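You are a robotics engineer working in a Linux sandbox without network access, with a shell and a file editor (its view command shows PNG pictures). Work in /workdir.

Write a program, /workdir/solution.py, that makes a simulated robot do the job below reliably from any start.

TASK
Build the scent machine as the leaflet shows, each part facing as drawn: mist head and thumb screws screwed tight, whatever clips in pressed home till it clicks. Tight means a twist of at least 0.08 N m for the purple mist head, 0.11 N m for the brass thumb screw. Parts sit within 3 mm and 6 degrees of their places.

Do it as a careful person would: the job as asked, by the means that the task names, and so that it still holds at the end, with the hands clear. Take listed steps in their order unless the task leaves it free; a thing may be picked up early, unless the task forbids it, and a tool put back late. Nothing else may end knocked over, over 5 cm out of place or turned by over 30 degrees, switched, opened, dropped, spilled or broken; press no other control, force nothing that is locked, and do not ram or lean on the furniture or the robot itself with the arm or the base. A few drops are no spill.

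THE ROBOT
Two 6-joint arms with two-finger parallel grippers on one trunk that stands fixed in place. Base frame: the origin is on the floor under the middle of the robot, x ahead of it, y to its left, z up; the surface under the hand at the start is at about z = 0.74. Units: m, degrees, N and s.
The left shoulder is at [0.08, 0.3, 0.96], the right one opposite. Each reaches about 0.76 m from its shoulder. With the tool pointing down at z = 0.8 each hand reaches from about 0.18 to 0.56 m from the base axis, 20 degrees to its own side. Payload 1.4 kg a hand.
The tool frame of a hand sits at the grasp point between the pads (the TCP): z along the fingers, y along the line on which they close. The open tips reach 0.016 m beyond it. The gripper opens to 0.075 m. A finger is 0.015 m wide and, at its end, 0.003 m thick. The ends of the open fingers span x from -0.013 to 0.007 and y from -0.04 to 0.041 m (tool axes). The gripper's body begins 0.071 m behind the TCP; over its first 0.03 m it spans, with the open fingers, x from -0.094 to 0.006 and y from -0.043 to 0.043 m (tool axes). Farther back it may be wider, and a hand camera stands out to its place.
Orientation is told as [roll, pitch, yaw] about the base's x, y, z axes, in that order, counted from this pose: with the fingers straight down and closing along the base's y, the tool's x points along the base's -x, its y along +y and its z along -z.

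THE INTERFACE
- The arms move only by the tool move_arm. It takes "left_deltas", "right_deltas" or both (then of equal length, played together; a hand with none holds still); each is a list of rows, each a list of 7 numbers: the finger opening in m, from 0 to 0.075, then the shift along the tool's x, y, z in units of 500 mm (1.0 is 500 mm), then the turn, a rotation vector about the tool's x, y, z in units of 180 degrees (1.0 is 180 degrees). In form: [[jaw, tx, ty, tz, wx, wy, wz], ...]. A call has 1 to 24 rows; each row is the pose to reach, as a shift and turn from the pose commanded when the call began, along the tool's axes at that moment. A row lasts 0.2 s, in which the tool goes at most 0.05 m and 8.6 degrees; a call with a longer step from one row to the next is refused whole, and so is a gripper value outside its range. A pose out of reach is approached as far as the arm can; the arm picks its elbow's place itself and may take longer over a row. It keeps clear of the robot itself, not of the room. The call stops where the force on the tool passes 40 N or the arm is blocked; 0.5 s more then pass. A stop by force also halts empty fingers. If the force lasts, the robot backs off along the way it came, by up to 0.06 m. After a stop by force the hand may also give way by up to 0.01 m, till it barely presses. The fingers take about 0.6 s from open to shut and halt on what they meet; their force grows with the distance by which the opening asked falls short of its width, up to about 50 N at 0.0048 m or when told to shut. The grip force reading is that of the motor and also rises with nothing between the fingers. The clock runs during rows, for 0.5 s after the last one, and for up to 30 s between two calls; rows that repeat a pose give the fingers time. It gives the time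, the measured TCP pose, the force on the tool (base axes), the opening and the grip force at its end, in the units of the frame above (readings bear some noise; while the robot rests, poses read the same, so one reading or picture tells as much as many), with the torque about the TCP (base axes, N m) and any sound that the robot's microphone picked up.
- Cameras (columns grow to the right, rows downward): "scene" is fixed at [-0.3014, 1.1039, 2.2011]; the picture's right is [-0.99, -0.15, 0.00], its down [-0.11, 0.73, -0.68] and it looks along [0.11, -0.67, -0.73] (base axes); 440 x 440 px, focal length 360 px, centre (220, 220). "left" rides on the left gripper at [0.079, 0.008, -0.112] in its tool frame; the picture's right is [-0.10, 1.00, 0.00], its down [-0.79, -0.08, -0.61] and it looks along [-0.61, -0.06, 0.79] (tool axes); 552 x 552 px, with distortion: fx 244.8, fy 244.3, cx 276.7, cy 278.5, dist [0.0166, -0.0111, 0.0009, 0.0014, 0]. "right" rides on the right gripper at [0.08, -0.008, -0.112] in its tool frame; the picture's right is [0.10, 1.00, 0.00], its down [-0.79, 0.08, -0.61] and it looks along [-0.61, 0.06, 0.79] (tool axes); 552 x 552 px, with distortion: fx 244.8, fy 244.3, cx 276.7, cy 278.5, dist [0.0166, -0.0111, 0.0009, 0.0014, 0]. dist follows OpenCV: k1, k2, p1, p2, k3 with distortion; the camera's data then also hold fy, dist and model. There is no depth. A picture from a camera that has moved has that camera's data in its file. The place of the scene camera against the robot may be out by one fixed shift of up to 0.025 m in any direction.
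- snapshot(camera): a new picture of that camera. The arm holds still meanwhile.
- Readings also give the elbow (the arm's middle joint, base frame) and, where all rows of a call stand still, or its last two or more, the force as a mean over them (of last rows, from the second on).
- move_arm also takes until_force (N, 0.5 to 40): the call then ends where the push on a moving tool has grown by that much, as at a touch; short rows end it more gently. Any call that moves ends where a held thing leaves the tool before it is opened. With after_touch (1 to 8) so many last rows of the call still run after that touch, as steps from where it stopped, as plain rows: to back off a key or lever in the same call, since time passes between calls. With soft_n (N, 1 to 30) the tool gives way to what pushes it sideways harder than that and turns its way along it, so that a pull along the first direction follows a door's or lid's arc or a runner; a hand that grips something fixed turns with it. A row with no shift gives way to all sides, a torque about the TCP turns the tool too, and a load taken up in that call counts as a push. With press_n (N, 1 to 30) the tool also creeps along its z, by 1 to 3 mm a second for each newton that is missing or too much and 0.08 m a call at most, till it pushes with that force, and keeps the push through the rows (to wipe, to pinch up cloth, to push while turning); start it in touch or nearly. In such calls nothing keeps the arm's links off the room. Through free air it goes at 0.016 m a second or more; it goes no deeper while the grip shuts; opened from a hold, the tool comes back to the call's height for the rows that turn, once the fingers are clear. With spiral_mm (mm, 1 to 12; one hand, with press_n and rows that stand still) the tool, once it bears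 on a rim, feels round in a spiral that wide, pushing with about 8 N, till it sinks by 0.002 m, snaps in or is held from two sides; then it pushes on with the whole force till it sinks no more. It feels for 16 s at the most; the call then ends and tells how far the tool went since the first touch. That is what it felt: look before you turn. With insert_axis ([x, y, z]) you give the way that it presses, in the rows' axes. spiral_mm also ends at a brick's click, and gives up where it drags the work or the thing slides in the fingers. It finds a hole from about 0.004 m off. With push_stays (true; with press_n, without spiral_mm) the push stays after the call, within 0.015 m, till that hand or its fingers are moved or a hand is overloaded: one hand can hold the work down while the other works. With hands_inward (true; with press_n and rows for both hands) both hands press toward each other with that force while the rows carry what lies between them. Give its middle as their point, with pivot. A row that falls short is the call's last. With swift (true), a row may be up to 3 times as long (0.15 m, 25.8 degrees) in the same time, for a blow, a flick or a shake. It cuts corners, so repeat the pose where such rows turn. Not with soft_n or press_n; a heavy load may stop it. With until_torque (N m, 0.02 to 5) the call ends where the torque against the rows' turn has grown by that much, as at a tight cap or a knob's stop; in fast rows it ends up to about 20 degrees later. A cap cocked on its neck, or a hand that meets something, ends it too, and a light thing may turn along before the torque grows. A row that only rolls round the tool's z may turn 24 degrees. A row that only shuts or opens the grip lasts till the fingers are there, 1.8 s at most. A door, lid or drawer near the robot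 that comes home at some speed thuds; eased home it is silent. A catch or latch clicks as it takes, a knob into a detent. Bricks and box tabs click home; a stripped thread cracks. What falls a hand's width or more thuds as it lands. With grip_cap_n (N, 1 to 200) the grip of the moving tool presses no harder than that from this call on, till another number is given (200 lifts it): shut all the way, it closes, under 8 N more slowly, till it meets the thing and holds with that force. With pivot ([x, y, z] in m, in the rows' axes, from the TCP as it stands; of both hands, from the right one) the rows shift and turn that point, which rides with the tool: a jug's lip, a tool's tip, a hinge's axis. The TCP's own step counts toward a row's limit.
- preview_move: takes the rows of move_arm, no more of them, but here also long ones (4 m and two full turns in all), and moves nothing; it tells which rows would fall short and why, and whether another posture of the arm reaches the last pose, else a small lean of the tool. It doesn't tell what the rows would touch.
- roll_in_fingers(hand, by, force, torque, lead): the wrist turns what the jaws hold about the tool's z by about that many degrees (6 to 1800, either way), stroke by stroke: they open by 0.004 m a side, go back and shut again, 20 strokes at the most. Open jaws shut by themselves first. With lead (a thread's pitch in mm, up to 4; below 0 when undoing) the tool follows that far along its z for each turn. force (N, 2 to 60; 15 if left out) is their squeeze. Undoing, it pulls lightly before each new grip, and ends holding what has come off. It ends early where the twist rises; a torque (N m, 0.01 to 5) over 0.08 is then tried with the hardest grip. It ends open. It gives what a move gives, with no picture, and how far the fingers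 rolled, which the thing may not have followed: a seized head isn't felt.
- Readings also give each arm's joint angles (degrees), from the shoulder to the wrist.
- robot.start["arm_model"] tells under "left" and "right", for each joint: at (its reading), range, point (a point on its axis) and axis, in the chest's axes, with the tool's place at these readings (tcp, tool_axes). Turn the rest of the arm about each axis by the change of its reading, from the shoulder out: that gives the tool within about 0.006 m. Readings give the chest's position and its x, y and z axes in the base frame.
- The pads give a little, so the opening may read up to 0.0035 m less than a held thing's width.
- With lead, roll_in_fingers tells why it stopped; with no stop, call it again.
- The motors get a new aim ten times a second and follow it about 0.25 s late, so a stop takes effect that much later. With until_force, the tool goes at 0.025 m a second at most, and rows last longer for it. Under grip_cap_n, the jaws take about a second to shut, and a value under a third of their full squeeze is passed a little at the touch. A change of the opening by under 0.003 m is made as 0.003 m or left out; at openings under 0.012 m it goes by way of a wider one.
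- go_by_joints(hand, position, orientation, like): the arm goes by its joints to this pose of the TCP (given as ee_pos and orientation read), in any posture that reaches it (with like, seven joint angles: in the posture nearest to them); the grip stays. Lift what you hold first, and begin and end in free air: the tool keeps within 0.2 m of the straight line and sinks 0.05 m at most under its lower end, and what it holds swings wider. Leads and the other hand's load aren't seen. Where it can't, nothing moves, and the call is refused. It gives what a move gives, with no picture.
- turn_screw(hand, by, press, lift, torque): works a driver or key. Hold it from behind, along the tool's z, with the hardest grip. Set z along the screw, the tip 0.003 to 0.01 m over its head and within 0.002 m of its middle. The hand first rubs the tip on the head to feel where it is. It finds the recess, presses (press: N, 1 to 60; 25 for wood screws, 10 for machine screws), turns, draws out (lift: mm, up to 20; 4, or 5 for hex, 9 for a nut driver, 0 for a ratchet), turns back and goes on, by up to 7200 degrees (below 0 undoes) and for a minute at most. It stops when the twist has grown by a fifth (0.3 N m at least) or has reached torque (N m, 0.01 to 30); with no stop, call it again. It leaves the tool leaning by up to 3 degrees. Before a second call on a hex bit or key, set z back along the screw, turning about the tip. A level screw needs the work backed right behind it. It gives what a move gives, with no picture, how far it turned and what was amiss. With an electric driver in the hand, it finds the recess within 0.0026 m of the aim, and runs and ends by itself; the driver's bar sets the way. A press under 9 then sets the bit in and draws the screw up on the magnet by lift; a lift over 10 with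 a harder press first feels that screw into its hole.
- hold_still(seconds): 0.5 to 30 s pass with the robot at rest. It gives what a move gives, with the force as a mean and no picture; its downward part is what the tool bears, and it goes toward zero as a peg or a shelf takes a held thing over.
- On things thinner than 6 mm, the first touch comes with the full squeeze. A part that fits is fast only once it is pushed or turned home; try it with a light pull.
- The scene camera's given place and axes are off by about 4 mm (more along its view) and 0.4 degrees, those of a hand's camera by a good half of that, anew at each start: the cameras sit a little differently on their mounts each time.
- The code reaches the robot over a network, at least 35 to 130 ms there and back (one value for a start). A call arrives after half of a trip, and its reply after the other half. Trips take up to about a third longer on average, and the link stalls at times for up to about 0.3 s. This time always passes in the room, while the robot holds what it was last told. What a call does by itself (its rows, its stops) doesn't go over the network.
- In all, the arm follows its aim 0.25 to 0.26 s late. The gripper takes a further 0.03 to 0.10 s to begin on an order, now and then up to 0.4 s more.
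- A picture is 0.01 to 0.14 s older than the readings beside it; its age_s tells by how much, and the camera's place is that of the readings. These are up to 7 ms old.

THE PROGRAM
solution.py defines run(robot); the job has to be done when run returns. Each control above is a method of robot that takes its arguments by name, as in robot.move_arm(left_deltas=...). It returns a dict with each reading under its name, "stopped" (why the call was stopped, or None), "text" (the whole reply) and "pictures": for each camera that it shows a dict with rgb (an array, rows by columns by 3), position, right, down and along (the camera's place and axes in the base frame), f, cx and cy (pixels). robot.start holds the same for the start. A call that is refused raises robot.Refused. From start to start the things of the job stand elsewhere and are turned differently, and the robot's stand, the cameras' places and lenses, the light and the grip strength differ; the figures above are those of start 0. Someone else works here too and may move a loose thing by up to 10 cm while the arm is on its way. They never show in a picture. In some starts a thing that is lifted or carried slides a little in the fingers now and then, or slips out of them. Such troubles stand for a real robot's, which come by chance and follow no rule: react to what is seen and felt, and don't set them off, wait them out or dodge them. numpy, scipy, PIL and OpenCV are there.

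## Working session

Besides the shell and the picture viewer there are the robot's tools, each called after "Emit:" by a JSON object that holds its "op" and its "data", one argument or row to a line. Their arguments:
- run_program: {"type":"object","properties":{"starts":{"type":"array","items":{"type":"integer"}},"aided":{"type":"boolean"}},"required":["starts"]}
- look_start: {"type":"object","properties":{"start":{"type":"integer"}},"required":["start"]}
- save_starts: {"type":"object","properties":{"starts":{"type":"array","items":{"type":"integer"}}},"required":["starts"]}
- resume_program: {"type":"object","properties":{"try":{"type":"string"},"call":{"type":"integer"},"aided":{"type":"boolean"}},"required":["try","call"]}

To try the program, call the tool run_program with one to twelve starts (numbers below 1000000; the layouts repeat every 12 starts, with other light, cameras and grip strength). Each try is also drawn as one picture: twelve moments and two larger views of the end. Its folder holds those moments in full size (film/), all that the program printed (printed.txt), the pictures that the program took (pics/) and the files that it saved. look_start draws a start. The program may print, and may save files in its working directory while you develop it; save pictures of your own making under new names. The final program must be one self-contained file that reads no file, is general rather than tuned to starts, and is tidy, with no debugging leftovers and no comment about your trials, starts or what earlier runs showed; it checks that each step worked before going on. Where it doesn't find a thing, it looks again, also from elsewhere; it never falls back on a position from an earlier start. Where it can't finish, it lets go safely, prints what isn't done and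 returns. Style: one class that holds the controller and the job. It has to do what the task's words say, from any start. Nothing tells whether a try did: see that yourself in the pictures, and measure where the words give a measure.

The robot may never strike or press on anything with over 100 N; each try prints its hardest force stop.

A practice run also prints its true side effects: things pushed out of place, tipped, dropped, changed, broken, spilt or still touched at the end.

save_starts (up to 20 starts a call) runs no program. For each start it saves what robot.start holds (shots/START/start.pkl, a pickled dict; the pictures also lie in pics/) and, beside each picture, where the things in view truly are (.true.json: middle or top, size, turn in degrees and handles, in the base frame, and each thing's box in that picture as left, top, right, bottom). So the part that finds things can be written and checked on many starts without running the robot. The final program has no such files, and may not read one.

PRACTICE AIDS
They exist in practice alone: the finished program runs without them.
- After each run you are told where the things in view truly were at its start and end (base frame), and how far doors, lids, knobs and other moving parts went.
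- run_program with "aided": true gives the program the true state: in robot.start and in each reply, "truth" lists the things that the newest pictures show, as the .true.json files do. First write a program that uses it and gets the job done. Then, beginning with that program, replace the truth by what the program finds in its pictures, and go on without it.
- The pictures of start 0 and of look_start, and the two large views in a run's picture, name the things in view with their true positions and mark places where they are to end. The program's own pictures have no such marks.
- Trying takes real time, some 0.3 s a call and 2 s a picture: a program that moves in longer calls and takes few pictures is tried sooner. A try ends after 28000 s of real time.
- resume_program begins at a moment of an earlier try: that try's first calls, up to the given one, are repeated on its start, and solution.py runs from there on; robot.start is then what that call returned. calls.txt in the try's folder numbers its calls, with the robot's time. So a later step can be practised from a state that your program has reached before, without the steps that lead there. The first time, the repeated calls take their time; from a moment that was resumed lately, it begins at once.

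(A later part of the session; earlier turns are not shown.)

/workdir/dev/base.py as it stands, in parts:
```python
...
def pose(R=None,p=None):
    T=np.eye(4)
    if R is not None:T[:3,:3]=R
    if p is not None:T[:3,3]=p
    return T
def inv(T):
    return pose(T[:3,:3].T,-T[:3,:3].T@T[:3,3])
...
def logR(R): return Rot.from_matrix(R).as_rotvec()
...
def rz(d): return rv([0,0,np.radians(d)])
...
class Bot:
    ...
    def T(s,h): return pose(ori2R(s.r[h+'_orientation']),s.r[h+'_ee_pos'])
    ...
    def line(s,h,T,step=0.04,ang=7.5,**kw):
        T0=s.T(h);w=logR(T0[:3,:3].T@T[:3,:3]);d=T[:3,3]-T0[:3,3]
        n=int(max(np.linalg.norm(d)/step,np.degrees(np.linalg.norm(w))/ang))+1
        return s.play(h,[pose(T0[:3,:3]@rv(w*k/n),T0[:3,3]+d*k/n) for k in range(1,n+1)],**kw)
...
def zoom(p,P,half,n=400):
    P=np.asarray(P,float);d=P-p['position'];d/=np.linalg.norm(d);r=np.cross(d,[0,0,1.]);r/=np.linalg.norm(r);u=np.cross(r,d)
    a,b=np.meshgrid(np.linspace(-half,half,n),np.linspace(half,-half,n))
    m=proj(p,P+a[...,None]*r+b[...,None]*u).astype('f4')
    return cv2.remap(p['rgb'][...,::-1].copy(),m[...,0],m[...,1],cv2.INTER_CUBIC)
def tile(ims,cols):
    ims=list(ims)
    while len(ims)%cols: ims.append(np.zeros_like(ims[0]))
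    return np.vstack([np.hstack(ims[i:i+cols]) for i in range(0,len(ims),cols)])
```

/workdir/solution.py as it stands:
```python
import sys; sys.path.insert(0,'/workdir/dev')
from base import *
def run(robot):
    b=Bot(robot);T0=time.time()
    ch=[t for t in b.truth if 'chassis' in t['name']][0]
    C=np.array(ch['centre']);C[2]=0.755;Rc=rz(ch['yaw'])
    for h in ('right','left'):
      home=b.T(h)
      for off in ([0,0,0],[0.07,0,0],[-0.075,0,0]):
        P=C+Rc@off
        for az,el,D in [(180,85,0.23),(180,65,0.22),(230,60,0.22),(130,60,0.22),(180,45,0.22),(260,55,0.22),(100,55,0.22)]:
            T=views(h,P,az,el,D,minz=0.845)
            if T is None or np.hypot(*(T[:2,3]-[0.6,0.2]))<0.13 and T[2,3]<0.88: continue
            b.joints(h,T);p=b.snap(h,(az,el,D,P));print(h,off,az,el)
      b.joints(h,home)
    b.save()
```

View /workdir/pics/m.png

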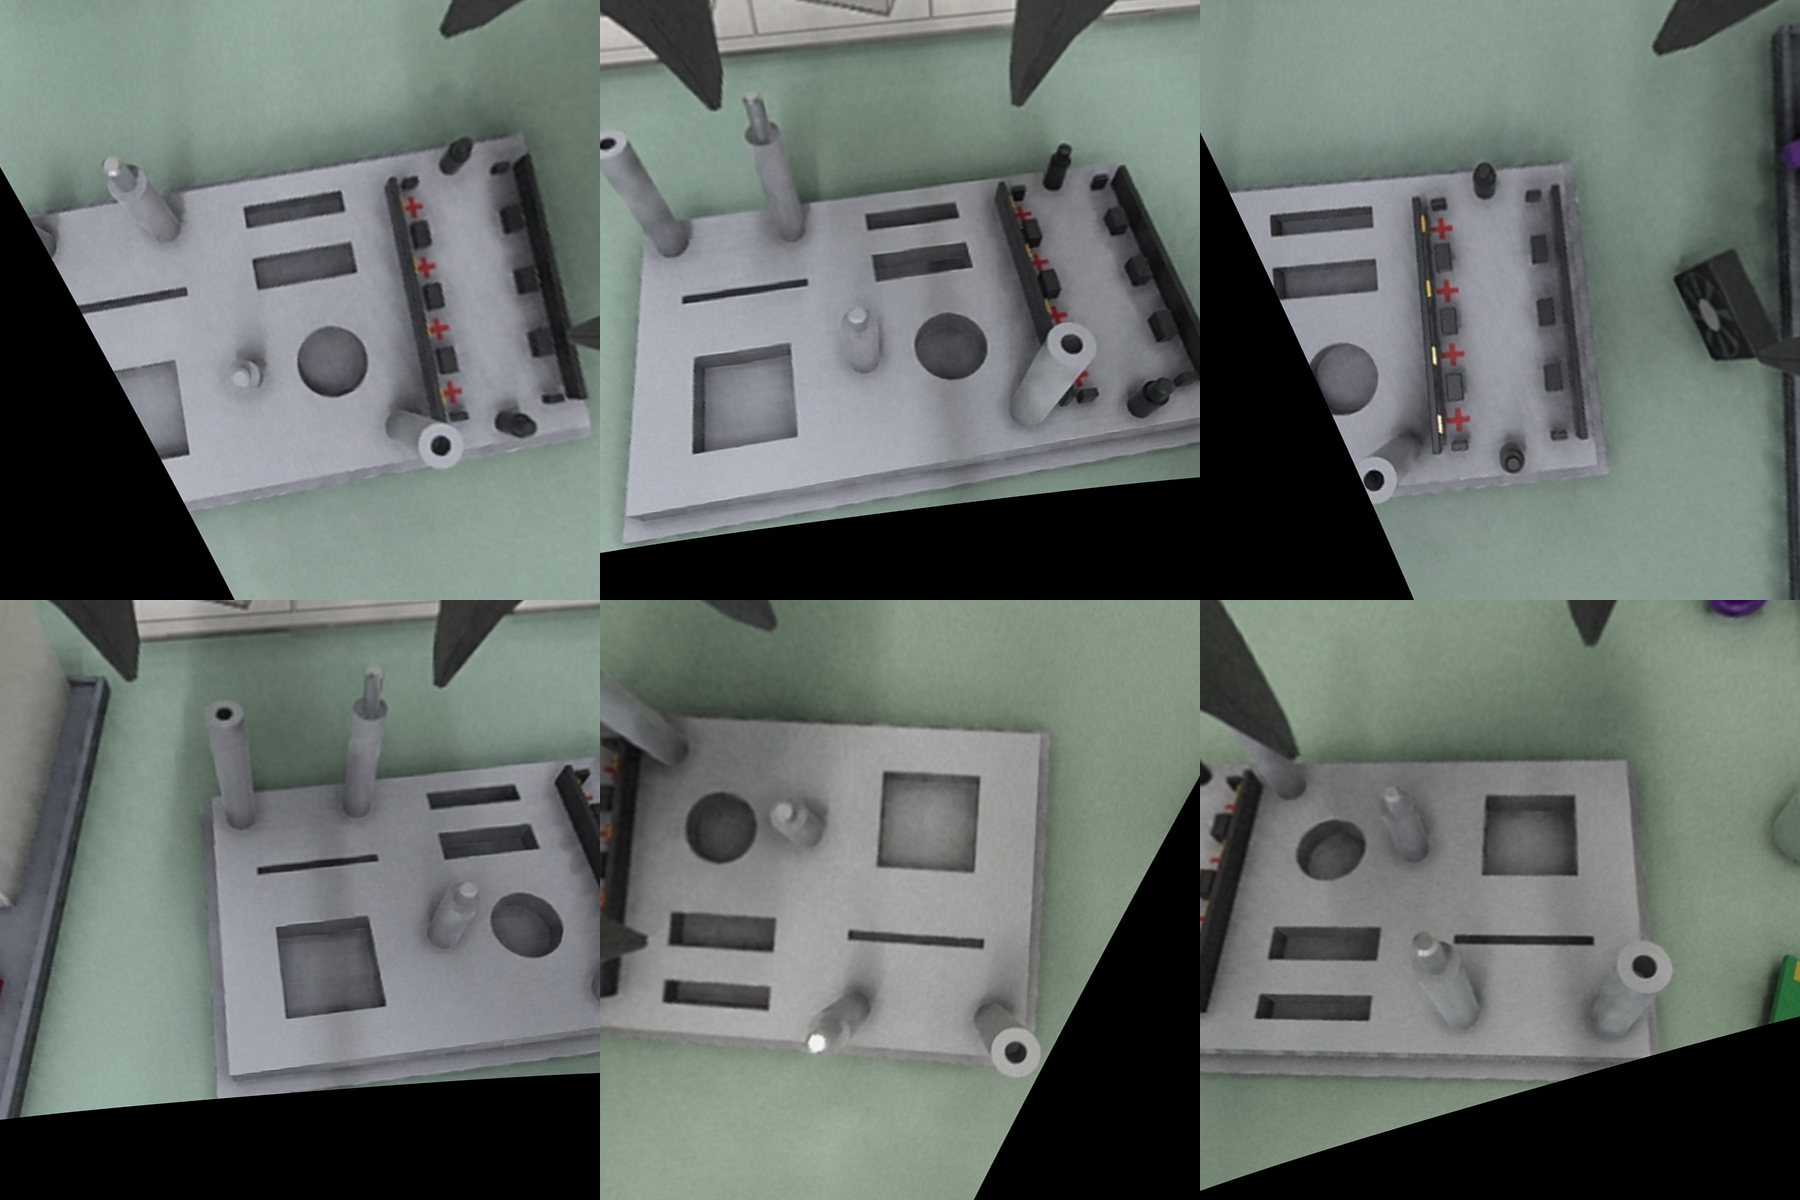

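```bash
cd /workdir/dev
cat > geo0.py <<'EOF'
# offline measuring tools: parametric wire models + bundle adjustment
from base import *
from scipy.optimize import least_squares
from scipy.ndimage import map_coordinates
def camT(p): 
    R=np.array([p['right'],p['down'],p['along']]).T
    return pose(Rot.from_matrix(R).as_matrix(),p['position'])
def pr(p,Xc):
    x=Xc[...,0]/Xc[...,2];y=Xc[...,1]/Xc[...,2];k1,k2,p1,p2,_=p['dist'];r=x*x+y*y;g=1+k1*r+k2*r*r
    return np.stack([p['f']*(x*g+2*p1*x*y+p2*(r+2*x*x))+p['cx'],p['fy']*(y*g+p1*(r+2*y*y)+2*p2*x*y)+p['cy']],-1)
def ap(T,X): return X@T[:3,:3].T+T[:3,3]
def rect(p,Tco,z,xr,yr,res):
    X,Y=np.meshgrid(np.arange(xr[0],xr[1],res),np.arange(yr[1],yr[0],-res))
    m=pr(p,ap(Tco,np.stack([X,Y,0*X+z],-1))).astype('f4')
    return cv2.remap(p['rgb'][...,::-1].copy(),m[...,0],m[...,1],cv2.INTER_CUBIC)
EOF
python3 -c "
from geo0 import *
A=pickle.load(open('../runs/006_start0/shots.pkl','rb'))
p=A[1];T=inv(camT(p))@pose(rz(97),[0.51,-0.123,0.74])
im=rect(p,T,0.016,(-.14,.14),(-.09,.09),0.0002)
for x in range(0,1400,100):cv2.putText(im,str(x//5-140),(x,12),0,.4,(0,0,255));cv2.line(im,(x,0),(x,900),(0,0,255))
for y in range(50,900,100):cv2.putText(im,str(90-y//5),(0,y),0,.4,(0,0,255));cv2.line(im,(0,y),(1400,y),(0,0,255))
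cv2.imwrite('../pics/m.png',im)
"
```

```text
(no output)
```

View /workdir/pics/m.png

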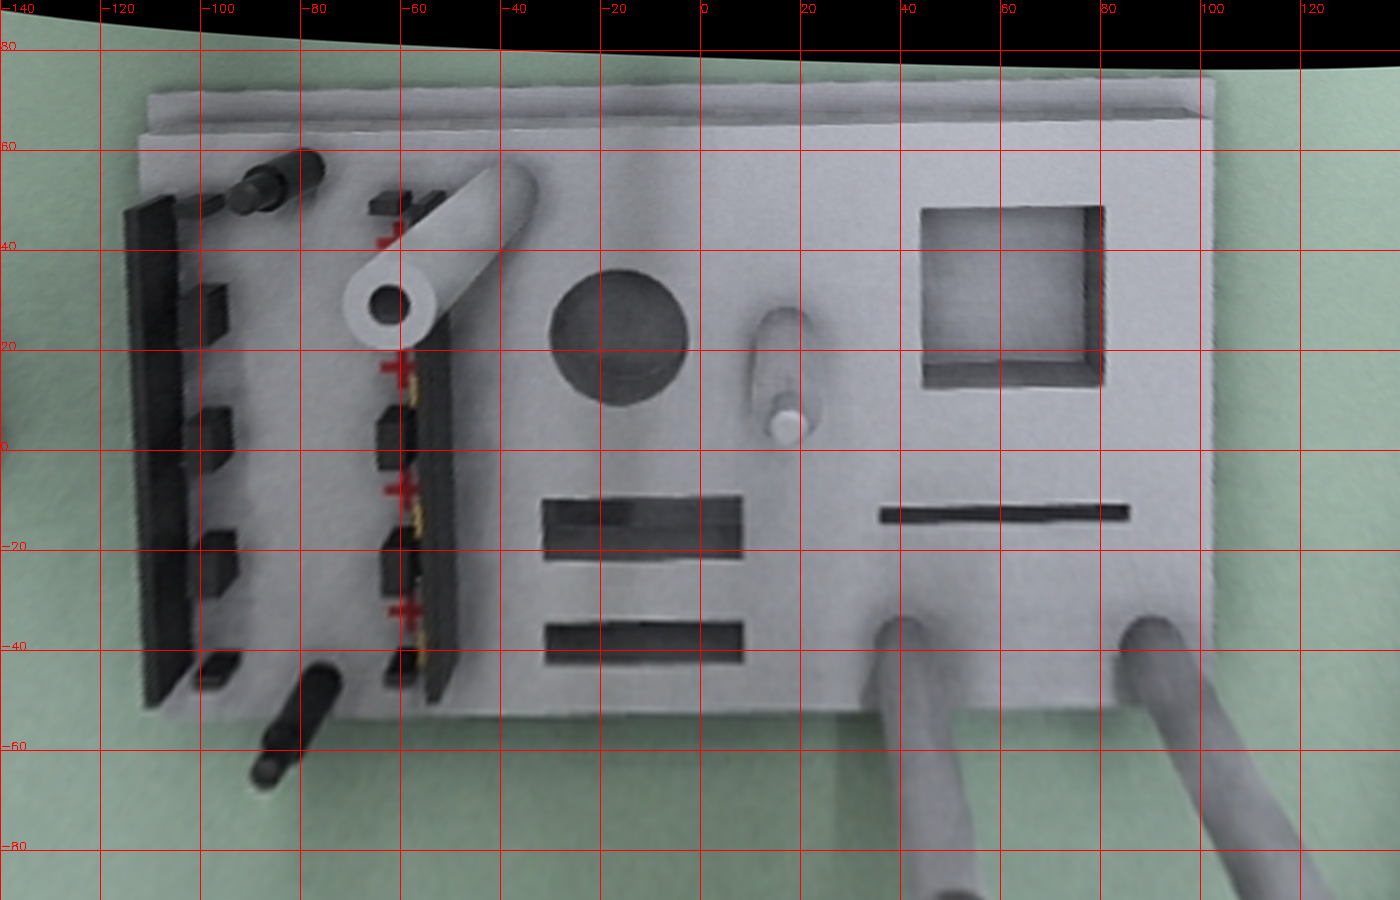

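```bash
cd /workdir/dev; cat > eng.py <<'EOF'
from geo0 import *
MM=1e-3
def box(c,s,col=0):
    V=np.array([[x,y,z] for z in(-.5,.5) for x,y in((-.5,-.5),(.5,-.5),(.5,.5),(-.5,.5))])*s+c
    return dict(V=V*MM,n=4,col=col)
def cyl(x,y,z0,z1,d0,d1=None,col=0,n=24,axis='z',ph=0.5):
    d1=d0 if d1 is None else d1;a=(np.arange(n)+ph)*2*np.pi/n;k=1+(1/np.cos(np.pi/n)-1)*0.67*(n>8)
    V=np.array([[x+k*d/2*np.cos(t),y+k*d/2*np.sin(t),z] for z,d in((z0,d0),(z1,d1)) for t in a])
    if axis=='x':V=V[:,[2,0,1]]
    if axis=='y':V=V[:,[1,2,0]]
    return dict(V=V*MM,n=n,col=col)
def top(pc): return dict(pc,mark=1)
def bot(pc): return dict(pc,mark=-1)
class Shape:
    def __init__(s,pieces,step=2.0,counts=None):
        P=[];Tn=[];N1=[];N2=[];sh=[];own=[];N=[];D=[];st=[];s.counts=[];ci=0
        for k,pc in enumerate(pieces):
            V,n=pc['V'],pc['n'];i=np.arange(n);j=(i+1)%n
            side=np.cross(V[j]-V[i],V[i+n]-V[i]);up=np.cross(V[1]-V[0],V[2]-V[1])
            side/=np.linalg.norm(side,axis=1)[:,None];up/=np.linalg.norm(up)
            if pc.get('mark'):
                o=n if pc['mark']>0 else 0;u=up*pc['mark']
                E=[(V[a+o],V[b+o],u,u,True) for a,b in zip(i,j)]
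            else:
                st.append(len(N));N+=[*side,up,-up];D+=[*(side*V[:n]).sum(1),up@V[n],-up@V[0]]
                E=[(V[a],V[b],side[a],-up,True) for a,b in zip(i,j)]+[(V[a+n],V[b+n],side[a],up,True) for a,b in zip(i,j)]+[(V[b],V[b+n],side[a],side[b],n<=8) for a,b in zip(i,j)]
            for a,b,n1,n2,sp in E:
                L=np.linalg.norm(b-a);m=max(1,int(round(L/step/MM))) if counts is None else counts[ci];ci+=1;s.counts.append(m)
                t=(np.arange(m)+.5)/m
                P.append(a+t[:,None]*(b-a));Tn.append(np.tile((b-a)/L,(m,1)));N1.append(np.tile(n1,(m,1)));N2.append(np.tile(n2,(m,1)));sh+=[sp]*m;own+=[k]*m
        s.P,s.Tn,s.N1,s.N2=map(np.vstack,(P,Tn,N1,N2));s.sharp=np.array(sh);s.own=np.array(own);s.N=np.array(N);s.D=np.array(D);s.st=np.array(st);s.pieces=pieces
    def blocks(s,P,c):
        d=c-P;L=np.linalg.norm(d,axis=1);d=d/L[:,None]
        num=s.D-1e-4-P@s.N.T;den=d@s.N.T;den[np.abs(den)<1e-9]=1e-9;t=num/den
        lo=np.maximum.reduceat(np.where(den<0,t,0),s.st,axis=1);hi=np.minimum.reduceat(np.where(den>0,t,9),s.st,axis=1)
        return (hi>lo+1e-5).any(1)
    def seen(s,c):
        v=c-s.P;f1=(v*s.N1).sum(1)>0;f2=(v*s.N2).sum(1)>0
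        i=np.flatnonzero((f1!=f2)|(f1&s.sharp))
        return i[~s.blocks(s.P[i],c)]
def samples(p,shape,Tco,mask=None):
    i=shape.seen(inv(Tco)[:3,3]);X=ap(Tco,shape.P[i]);u=pr(p,X);t=pr(p,X+shape.Tn[i]@Tco[:3,:3].T*1e-4)-u
    t/=np.linalg.norm(t,axis=1)[:,None]+1e-12;ok=(u>3).all(1)&(u<548).all(1)&(X[:,2]>0.02)&(np.abs(X[:,:2]).max(1)<1.5*X[:,2])
    if mask is not None:
        k=np.clip(u,0,551).astype(int);ok&=mask[k[:,1],k[:,0]]==0
    return i[ok],u[ok],np.c_[-t[ok,1],t[ok,0]]
def grad(p,u,n,R,h=0.5):
    if 'im' not in p:p['im']=cv2.GaussianBlur(p['rgb'].astype('f4'),(0,0),0.6)
    s=np.arange(-R-h*2,R+h*2.1,h);t=np.c_[n[:,1],-n[:,0]];pf=0
    for o in(-1,0,1):
        m=(u[:,None]+s[None,:,None]*n[:,None]+o*t[:,None]).astype('f4');pf=pf+cv2.remap(p['im'],m[...,0],m[...,1],cv2.INTER_CUBIC)/3
    g=np.linalg.norm(pf[:,2:]-pf[:,:-2],axis=2)/(2*h)
    return s[1:-1],g
def match(p,u,n,R,gmin=5):
    s,g=grad(p,u,n,R);pk=(g[:,1:-1]>=g[:,:-2])&(g[:,1:-1]>g[:,2:])
    sc=np.where(pk,np.sqrt(g[:,1:-1])*np.exp(-.5*(s[1:-1]/(R*.7))**2),0);k=sc.argmax(1)+1;r=np.arange(len(u))
    a,b,c=g[r,k-1],g[r,k],g[r,k+1];d=s[k]+.5*(a-c)/np.minimum(a-2*b+c,-1e-6)*(s[1]-s[0])
    return d,np.where(sc.max(1)>0,np.clip((b-gmin)/20,0,1),0)
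def dpose(x): return pose(rv(x[3:]),x[:3])
def refine(p,shape,Tco,Rs=(6,4,3,2,1.5,1.5),mask=None):
    for R in Rs:
        i,u,n=samples(p,shape,Tco,mask);d,w=match(p,u,n,R);tg=u+d[:,None]*n
        f=lambda x:((pr(p,ap(Tco@dpose(x*.01),shape.P[i]))-tg)*n).sum(1)*np.sqrt(w)
        x=least_squares(f,np.zeros(6),loss='cauchy',f_scale=R/4,max_nfev=6).x;Tco=Tco@dpose(x*.01)
    return Tco,np.mean(w*(np.abs(d)<0.7))
def coarse(p,shape,Tco,mask=None,rng=30):
    g=cv2.GaussianBlur(p['rgb'].astype('f4'),(0,0),1.0);gx=cv2.Sobel(g,-1,1,0)/8;gy=cv2.Sobel(g,-1,0,1)/8
    G=[cv2.GaussianBlur(np.minimum(np.linalg.norm(gx*np.cos(a)+gy*np.sin(a),axis=2),14),(0,0),1) for a in np.arange(8)*np.pi/8]
    G=np.array(G);G-=G.mean(0)*.7;best=(-1,);sh=np.mgrid[-rng:rng+1:2,-rng:rng+1:2].reshape(2,-1).T
    for yaw in(-6,-3,0,3,6):
      for sc in(.96,1,1.04):
        T=Tco@pose(rz(yaw));T[:3,3]*=sc;i,u,n=samples(p,shape,T,mask);u,n=u[::3],n[::3]
        b=np.round(np.arctan2(n[:,1],n[:,0])/np.pi*8).astype(int)%8;k=np.clip(np.round(u[None]+sh[:,None]),0,551).astype(int)
        S=G[b[None],k[...,1],k[...,0]].mean(1)
        if S.max()>best[0]:best=(S.max(),T,sh[S.argmax()],ap(T,shape.P[i]).mean(0))
    _,T,d,X=best;J=np.array([(pr(p,X+np.cross(e,X)*1e-4)-pr(p,X))*1e4 for e in np.eye(3)]).T
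    return pose(rv(np.linalg.pinv(J)@d))@T
def overlay(p,items,P=None,half=0.1,n=600,mask=None):
    """items: (shape,Tco); P: point in the camera frame"""
    d=P/np.linalg.norm(P);r=np.cross(d,camT(p)[2,:3]);r/=np.linalg.norm(r);up=np.cross(r,d)
    a,b=np.meshgrid(np.linspace(-half,half,n),np.linspace(half,-half,n))
    m=pr(p,P+a[...,None]*r+b[...,None]*up).astype('f4');im=cv2.remap(p['rgb'][...,::-1].copy(),m[...,0],m[...,1],cv2.INTER_CUBIC)
    for shape,T in items:
        i,_,_=samples(p,shape,T,mask);X=ap(T,shape.P[i]);X=X*(np.linalg.norm(P)/(X@d))[:,None]-P
        for x,y in zip(X@r,X@up):cv2.circle(im,(int((x/half+1)/2*(n-1)*16),int((1-y/half)/2*(n-1)*16)),14,(0,0,255),-1,cv2.LINE_AA,4)
    return im
def bundle(build,par,free,obs,rounds=(2.5,2,1.5,1.2),step=2.0,sig=1.0):
    """obs: list of [p,Tco,mask]; refines poses and named parameters (mm)"""
    for R in rounds:
        S=Shape(build(par),step);dP=[]
        for k in free:dP.append((Shape(build(dict(par,**{k:par[k]+.1})),counts=S.counts).P-S.P)/.1)
        dP=np.array(dP);nf=len(free);M=[]
        for p,T,mask in obs:
            i,u,n=samples(p,S,T,mask);d,w=match(p,u,n,R);X=ap(T,S.P[i]);J3=np.stack([((pr(p,X+T[:3,a]*1e-5)-u)*n).sum(1)*1e5 for a in range(3)],1)
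            M.append((np.c_[J3,np.cross(S.P[i],J3)],np.einsum('kij,ij->ik',dP[:,i],J3),d,w))
        x=np.zeros(nf);xs=[np.zeros(6)]*len(obs)
        for it in range(6):
            H=np.eye(nf)*sig;g=-x*sig;keep=[]
            for (A,B,d,w),xi in zip(M,xs):
                r=d-A@xi-B@x;W=w/(1+(r/(R/4))**2);Hi=np.linalg.inv(A.T@(A*W[:,None])+np.eye(6)*1e2);C=A.T@(B*W[:,None]);gi=A.T@(W*r)
                H+=B.T@(B*W[:,None])-C.T@Hi@C;g+=B.T@(W*r)-C.T@Hi@gi;keep.append((Hi,C,gi))
            dx=np.linalg.solve(H,g);x+=dx;xs=[xi+Hi@(gi-C@dx) for xi,(Hi,C,gi) in zip(xs,keep)]
        for k,v in zip(free,x):par[k]+=v
        for o,xi in zip(obs,xs):o[1]=o[1]@dpose(xi)
    sd=np.sqrt(np.diag(np.linalg.inv(H)))*.3
    print(' '.join('%s=%.2f(%.2f)'%(k,par[k],e) for k,e in zip(free,sd)));print('med res',np.median(np.abs(np.concatenate([m[2][m[3]>.3] for m in M]))))
def gripmask(shots):
    med=np.median([p['rgb'].mean(2) for p in shots],0);hi=np.percentile([p['rgb'].mean(2) for p in shots],85,axis=0)
    return cv2.dilate((hi<85).astype('u1'),np.ones((7,7)))
EOF
cat > fitch.py <<'EOF'
from eng import *
def build(q):
    g=type('o',(),q);z=g.zd
    P=[box([0,0,g.zf/2],[g.fx,g.fy,g.zf]),box([g.dx0,g.dy0,(z+g.zf)/2],[g.dx,g.dy,z-g.zf]),
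       top(box([g.bx,g.by,z-1],[g.bw,g.bw,2])),top(cyl(g.px,g.py,z-2,z,g.pd)),top(box([g.ax,g.ay,z-1],[g.al,g.aw,2])),
       top(box([g.lx,g.ly,z-1],[g.ll,g.lw,2])),top(box([g.cx,g.cy,z-1],[g.cl,g.cw,2]))]
    if g.full:
      P+=[cyl(g.s1x,g.s1y,z,g.sz,g.sd),top(cyl(g.s1x,g.s1y,z,g.sz,g.sh)),cyl(g.s2x,g.s2y,z,g.sz,g.sd),top(cyl(g.s2x,g.s2y,z,g.sz,g.sh)),
        cyl(g.tx,g.ty,z,g.tz,g.td),cyl(g.tx,g.ty,g.tz,g.tz2,g.td2),cyl(g.ux,g.uy,z,g.uz,g.ud),cyl(g.ux,g.uy,g.uz,g.uz2,g.ud2),
        box([g.w1,g.wy,(z+g.wz)/2],[g.wt,g.wl,g.wz-z]),box([g.w2,g.wy,(z+g.wz)/2],[g.wt,g.wl,g.wz-z])]
      for s in(-1,1):
        P+=[cyl(g.kx,g.wy+s*g.ky,z,g.kz,g.kd),cyl(g.kx,g.wy+s*g.ky,g.kz,g.kz2,g.kd2)]
        for k in(-1,0,1):P.append(box([g.mx+s*g.mo,g.wy+k*g.mp,(z+g.mz)/2],[g.ml,g.mw,g.mz-z]))
        for k in(-1,1):P.append(box([g.mx+s*g.mo,g.wy+k*g.ey,(z+g.mz)/2],[g.ml,g.ew,g.mz-z]))
    return P
par=dict(full=0,zf=4,fx=230,fy=135,zd=16,dx0=0,dy0=0,dx=220,dy=122,bx=68.5,by=25,bw=37,px=-12,py=17,pd=28,ax=-7,ay=-22,al=41,aw=13,lx=-7,ly=-45,ll=41,lw=9,cx=67,cy=-20,cl=51,cw=3)
if __name__=='__main__':
  obs=[];S=Shape(build(par))
  for run in('006_start0','006_start8'):
    A=pickle.load(open(f'../runs/{run}/shots.pkl','rb'))
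    ch=[t for t in A[0]['truth'] if 'chassis' in t['name']][0];Tw=pose(rz(ch['yaw']),ch['centre'][:2]+[.74])
    for h in SIDE:
      B=[p for p in A if p['hand']==h]
      if run=='006_start0' and h=='left':continue
      mask=gripmask(B)
      for p in B:
        T0=inv(camT(p))@Tw;T=coarse(p,S,T0,mask);T,sc=refine(p,S,T,mask=mask);p['Tw']=Tw;p['run']=run
        print(run,h,'%.2f'%sc,np.degrees(logR((Tw@inv(T)@inv(camT(p)))[:3,:3])).round(1),((Tw@inv(T))[:3,3]-p['position']).round(3),np.degrees(p['q']).round())
        if sc>.2:obs.append([p,T,mask])
  bundle(build,par,[k for k in par if k not in('full','fx','zd','dx0','dy0')],obs)
  pickle.dump((par,obs),open('ch0.pkl','wb'))
  S=Shape(build(par));cv2.imwrite('../pics/m.png',tile([overlay(p,[(S,T)],T[:3,3],.13,520,m) for p,T,m in obs[1::6][:6]],3))
EOF
time python3 fitch.py
```

```text
006_start0 right 0.61 [-1.5 -1.9 -0.8] [0.001 0.005 0.002] [ 7. 52. 56. 68. 83. 77.]
006_start0 right 0.66 [ 0.7 -2.2 -0.8] [-0.004  0.005  0.   ] [22. 51. 57. 57. 96. 22.]
006_start0 right 0.72 [ 0.2 -1.7 -0.7] [-0.008  0.005  0.002] [ 22.  41.  74.  46.  80. -27.]
006_start0 right 0.66 [ 2.1 -2.7 -0.5] [-0.001 -0.001  0.003] [ 23.  50.  56.  67. 110.  72.]
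006_start0 right 0.60 [ 1.5 -2.9 -0.5] [-0.004  0.004 -0.002] [ 27.  27. 102.  18. 107.  23.]
006_start0 right 0.66 [-0.4 -1.5 -0.6] [-0.006  0.002  0.006] [ 18.  40.  74.  52.  66. -60.]
006_start0 right 0.54 [-0.3 -1.5 -0.4] [0.001 0.004 0.002] [15. 53. 55. 68. 83. 85.]
006_start0 right 0.62 [ 1.2 -1.9 -0.8] [-0.005  0.004  0.001] [29. 59. 40. 66. 98. 29.]
006_start0 right 0.76 [ 0.6 -1.3 -0.5] [-0.007  0.003  0.002] [ 29.  48.  63.  50.  83. -19.]
006_start0 right 0.67 [-0.3 -2.4 -0.6] [-0.001  0.009  0.001] [ 31.  62.  32.  81. 111.  80.]
006_start0 right 0.33 [ 2.6 -2.8  0.8] [-0.005 -0.004 -0.002] [ 36.  33.  93.  23. 111.  30.]
006_start0 right 0.76 [ 0.4 -1.5 -0.5] [-0.008  0.001  0.004] [ 26.  43.  69.  50.  69. -50.]
006_start0 right 0.49 [-14.4   0.5  -1.5] [0.009 0.06  0.008] [-2. 55. 52. 72. 82. 67.]
006_start0 right 0.51 [-0.4 -0.6 -0.8] [0.001 0.004 0.006] [13. 47. 64. 54. 94. 13.]
006_start0 right 0.63 [-0.3 -1.4 -0.8] [-0.006  0.004  0.004] [ 13.  38.  78.  46.  77. -36.]
006_start0 right 0.53 [ 0.  -3.1 -0.3] [-0.001  0.004 -0.001] [ 15.  44.  66.  59. 109.  63.]
006_start0 right 0.51 [-0.1 -1.6 -0.8] [-0.003  0.006  0.007] [ 17.  22. 109.  14. 101.  14.]
006_start0 right 0.45 [ 0.6 -0.7 -0.4] [-0.002 -0.01   0.002] [  9.  40.  75.  56.  64. -70.]
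006_start0 right 0.43 [ 2.5 -3.8  0.4] [-0.002 -0.005  0.005] [ 17.  55.  48.  81. 116.  98.]
006_start8 left 0.67 [ 2.8  1.2 -0.4] [ 0.006  0.    -0.004] [29. 62. 35. 68. 98. 28.]
006_start8 left 0.58 [ 2.9  1.  -0.5] [ 0.003  0.    -0.009] [ 31.  47.  64.  64. 111.  99.]
006_start8 left 0.64 [ 2.9  1.4 -0.3] [ 0.006 -0.005  0.   ] [ 30.  47.  62.  50.  83. -19.]
006_start8 left 0.49 [ 2.5 -0.  -0.1] [ 0.006  0.005 -0.008] [ 36.  34.  91.  24. 110.  30.]
006_start8 left 0.64 [ 2.8  0.9 -0.3] [ 0.001 -0.006 -0.   ] [ 26.  44.  67.  51.  69. -50.]
006_start8 left 0.46 [ 0.8  0.7 -0.7] [-0.001  0.008 -0.009] [23. 62. 38. 74. 84. 93.]
006_start8 left 0.59 [ 1.3  1.5 -0.5] [ 0.006  0.009 -0.007] [32. 65. 31. 68. 97. 51.]
006_start8 left 0.59 [ 3.2  0.6 -0.5] [ 0.002  0.008 -0.012] [ 38.  62.  35.  79. 112. 106.]
006_start8 left 0.70 [ 3.   0.8 -0.3] [ 0.004 -0.003 -0.002] [ 36.  59.  40.  58.  85. -13.]
006_start8 left 0.43 [ 1.4 -0.5 -0.9] [ 0.006  0.012 -0.01 ] [ 43.  43.  74.  34. 114.  37.]
006_start8 left 0.69 [ 2.6  0.4 -0.2] [ 0.    -0.004 -0.002] [ 33.  53.  51.  55.  71. -43.]
006_start8 left 0.44 [3.  3.  0.2] [0.007 0.002 0.007] [ 27.  26. 103.  17. 105.  21.]
006_start8 right 0.52 [-0.5 -1.4  0.5] [-0.002  0.004 -0.003] [ 43.  62.  37.  58.  90. -26.]
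006_start8 right 0.48 [-1.7 -1.7 -0.2] [ 0.001  0.006 -0.007] [ 45.  51.  61.  41. 115.  38.]
006_start8 right 0.43 [ 0.7 -3.1  0.5] [-0.006  0.001 -0.004] [ 36.  63.  34.  63.  72. -40.]
006_start8 right 0.50 [-1.3 -2.6  1.2] [-0.008  0.003 -0.003] [19. 57. 48. 70. 83. 88.]
006_start8 right 0.56 [-2.1 -1.4 -0.4] [-0.001  0.008 -0.004] [28. 55. 48. 60. 96. 48.]
006_start8 right 0.55 [-0.6 -1.2  0.2] [-0.001  0.004 -0.002] [ 33.  52.  54.  53.  84. -16.]
006_start8 right 0.69 [-0.6 -0.3  0.5] [ 0.001  0.001 -0.001] [ 34.  51.  55.  68. 112. 102.]
006_start8 right 0.47 [-2.5 -2.  -0.8] [ 0.     0.01  -0.007] [ 40.  37.  84.  29. 113.  34.]
006_start8 right 0.37 [ 0.8 -1.   0.1] [-0.002  0.001 -0.002] [ 30.  47.  61.  52.  70. -47.]
006_start8 right 0.39 [-1.4 -1.8  0. ] [ 0.002  0.002 -0.008] [ 47.  56.  52.  43. 114.  60.]
zf=2.70(0.02) fy=133.25(0.02) dx=218.54(0.03) dy=120.64(0.02) bx=69.20(0.01) by=24.76(0.01) bw=36.78(0.01) px=-9.95(0.02) py=17.83(0.01) pd=27.69(0.01) ax=-5.95(0.02) ay=-21.77(0.01) al=40.55(0.03) aw=12.88(0.01) lx=-5.94(0.02) ly=-45.44(0.01) ll=40.57(0.03) lw=8.80(0.01) cx=67.24(0.03) cy=-19.76(0.01) cl=50.47(0.05) cw=3.38(0.01)
med res 0.17045404389500618
real	0m11.041s
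user	0m10.245s
sys	0m0.952s
```

View /workdir/pics/m.png

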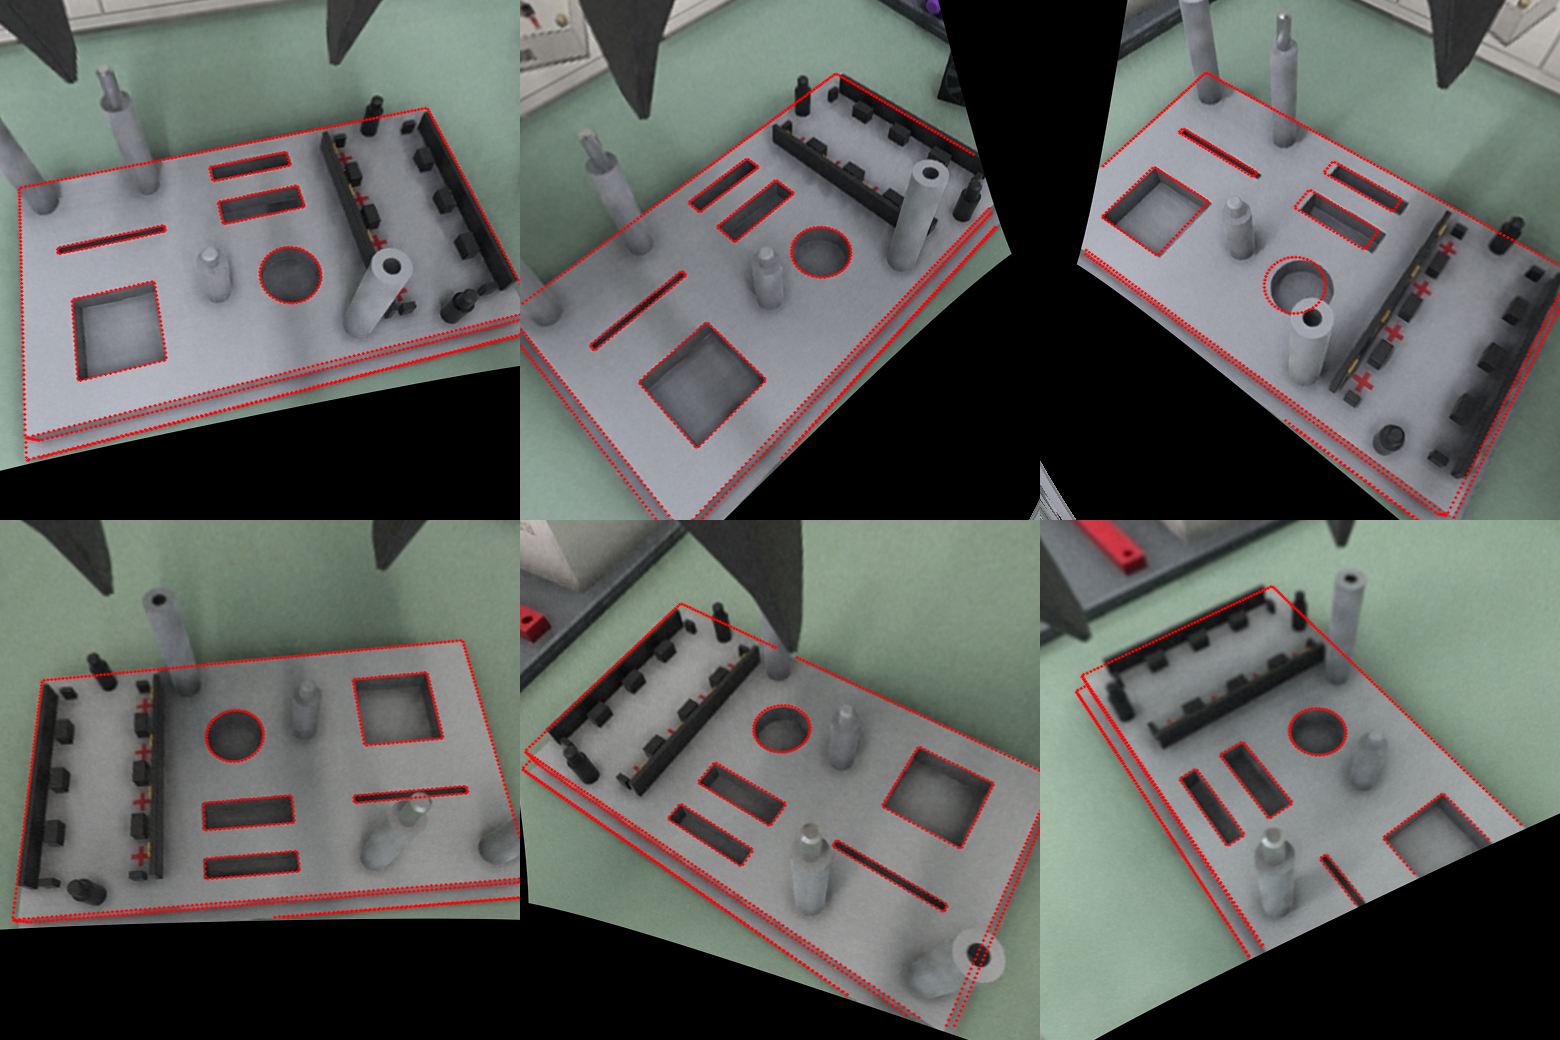

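```bash
cd /workdir/dev; cat > fitch2.py <<'EOF'
from fitch import *
_,obs=pickle.load(open('ch0.pkl','rb'))
par.update(zf=3,bx=70,by=25,px=-10,py=18,ax=-6,ay=-22,lx=-6,ly=-46,cx=68,cy=-20,cw=3.4,dx=221,dy=122.3)
S=Shape(build(par));O=[]
for p,T,m in obs:
    T,sc=refine(p,S,T,(3,2,2,1.5),m)
    if sc>.5:O.append([p,T,m])
obs=O;print(len(obs))
par.update(full=1,s1x=-34,s1y=48,s2x=98,s2y=-48,sz=76,sd=14,sh=6,tx=46,ty=-48,tz=74,td=12,tz2=89,td2=6,ux=24,uy=18,uz=50,ud=12,uz2=58,ud2=6,w1=-101,w2=-47,wy=0,wz=30,wt=3,wl=100,kx=-74,ky=52,kz=31,kd=8,kz2=40,kd2=5,mx=-74,mo=19,mp=24,mz=24,ml=6,mw=9,ey=45,ew=3)
fr=[k for k in par if k not in('full','fx','dx0','dy0','bx','px','zd','wy')]
bundle(build,par,fr,obs,(5,4,4,3,3,2,2,1.5))
pickle.dump((par,obs),open('ch1.pkl','wb'))
S=Shape(build(par));cv2.imwrite('../pics/m.png',tile([overlay(p,[(S,T)],ap(T,np.array([x,0,.04])),.08,520,m) for (p,T,m),x in zip(obs[1::4],(.05,-.06,-.06,-.06,.05,-.06))],3))
EOF
time python3 fitch2.py
```

```text
35
zf=2.39(0.01) fy=134.68(0.02) dx=220.93(0.03) dy=122.01(0.02) by=25.04(0.01) bw=37.19(0.01) py=18.04(0.01) pd=28.01(0.01) ax=-6.05(0.01) ay=-21.99(0.01) al=41.12(0.02) aw=13.08(0.01) lx=-6.06(0.02) ly=-45.95(0.01) ll=41.12(0.03) lw=8.93(0.01) cx=68.01(0.02) cy=-19.98(0.01) cl=51.10(0.04) cw=3.44(0.01) s1x=-32.13(0.01) s1y=48.02(0.01) s2x=98.02(0.01) s2y=-48.08(0.01) sz=75.92(0.01) sd=13.01(0.01) sh=5.54(0.01) tx=46.97(0.01) ty=-47.06(0.01) tz=73.22(0.02) td=11.95(0.01) tz2=88.14(0.02) td2=5.98(0.01) ux=23.96(0.01) uy=18.03(0.01) uz=46.37(0.02) ud=11.94(0.01) uz2=53.32(0.02) ud2=5.86(0.02) w1=-99.57(0.02) w2=-44.89(0.01) wz=30.16(0.01) wt=0.29(0.01) wl=97.96(0.03) kx=-73.17(0.02) ky=53.53(0.01) kz=30.70(0.03) kd=8.66(0.01) kz2=37.88(0.02) kd2=5.98(0.01) mx=-73.20(0.02) mo=19.05(0.01) mp=25.51(0.01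) mz=23.50(0.01) ml=5.65(0.01) mw=9.86(0.01) ey=47.48(0.01) ew=2.73(0.02)
med res 0.16630660742521286
real	0m19.005s
user	0m25.298s
sys	0m1.232s
```

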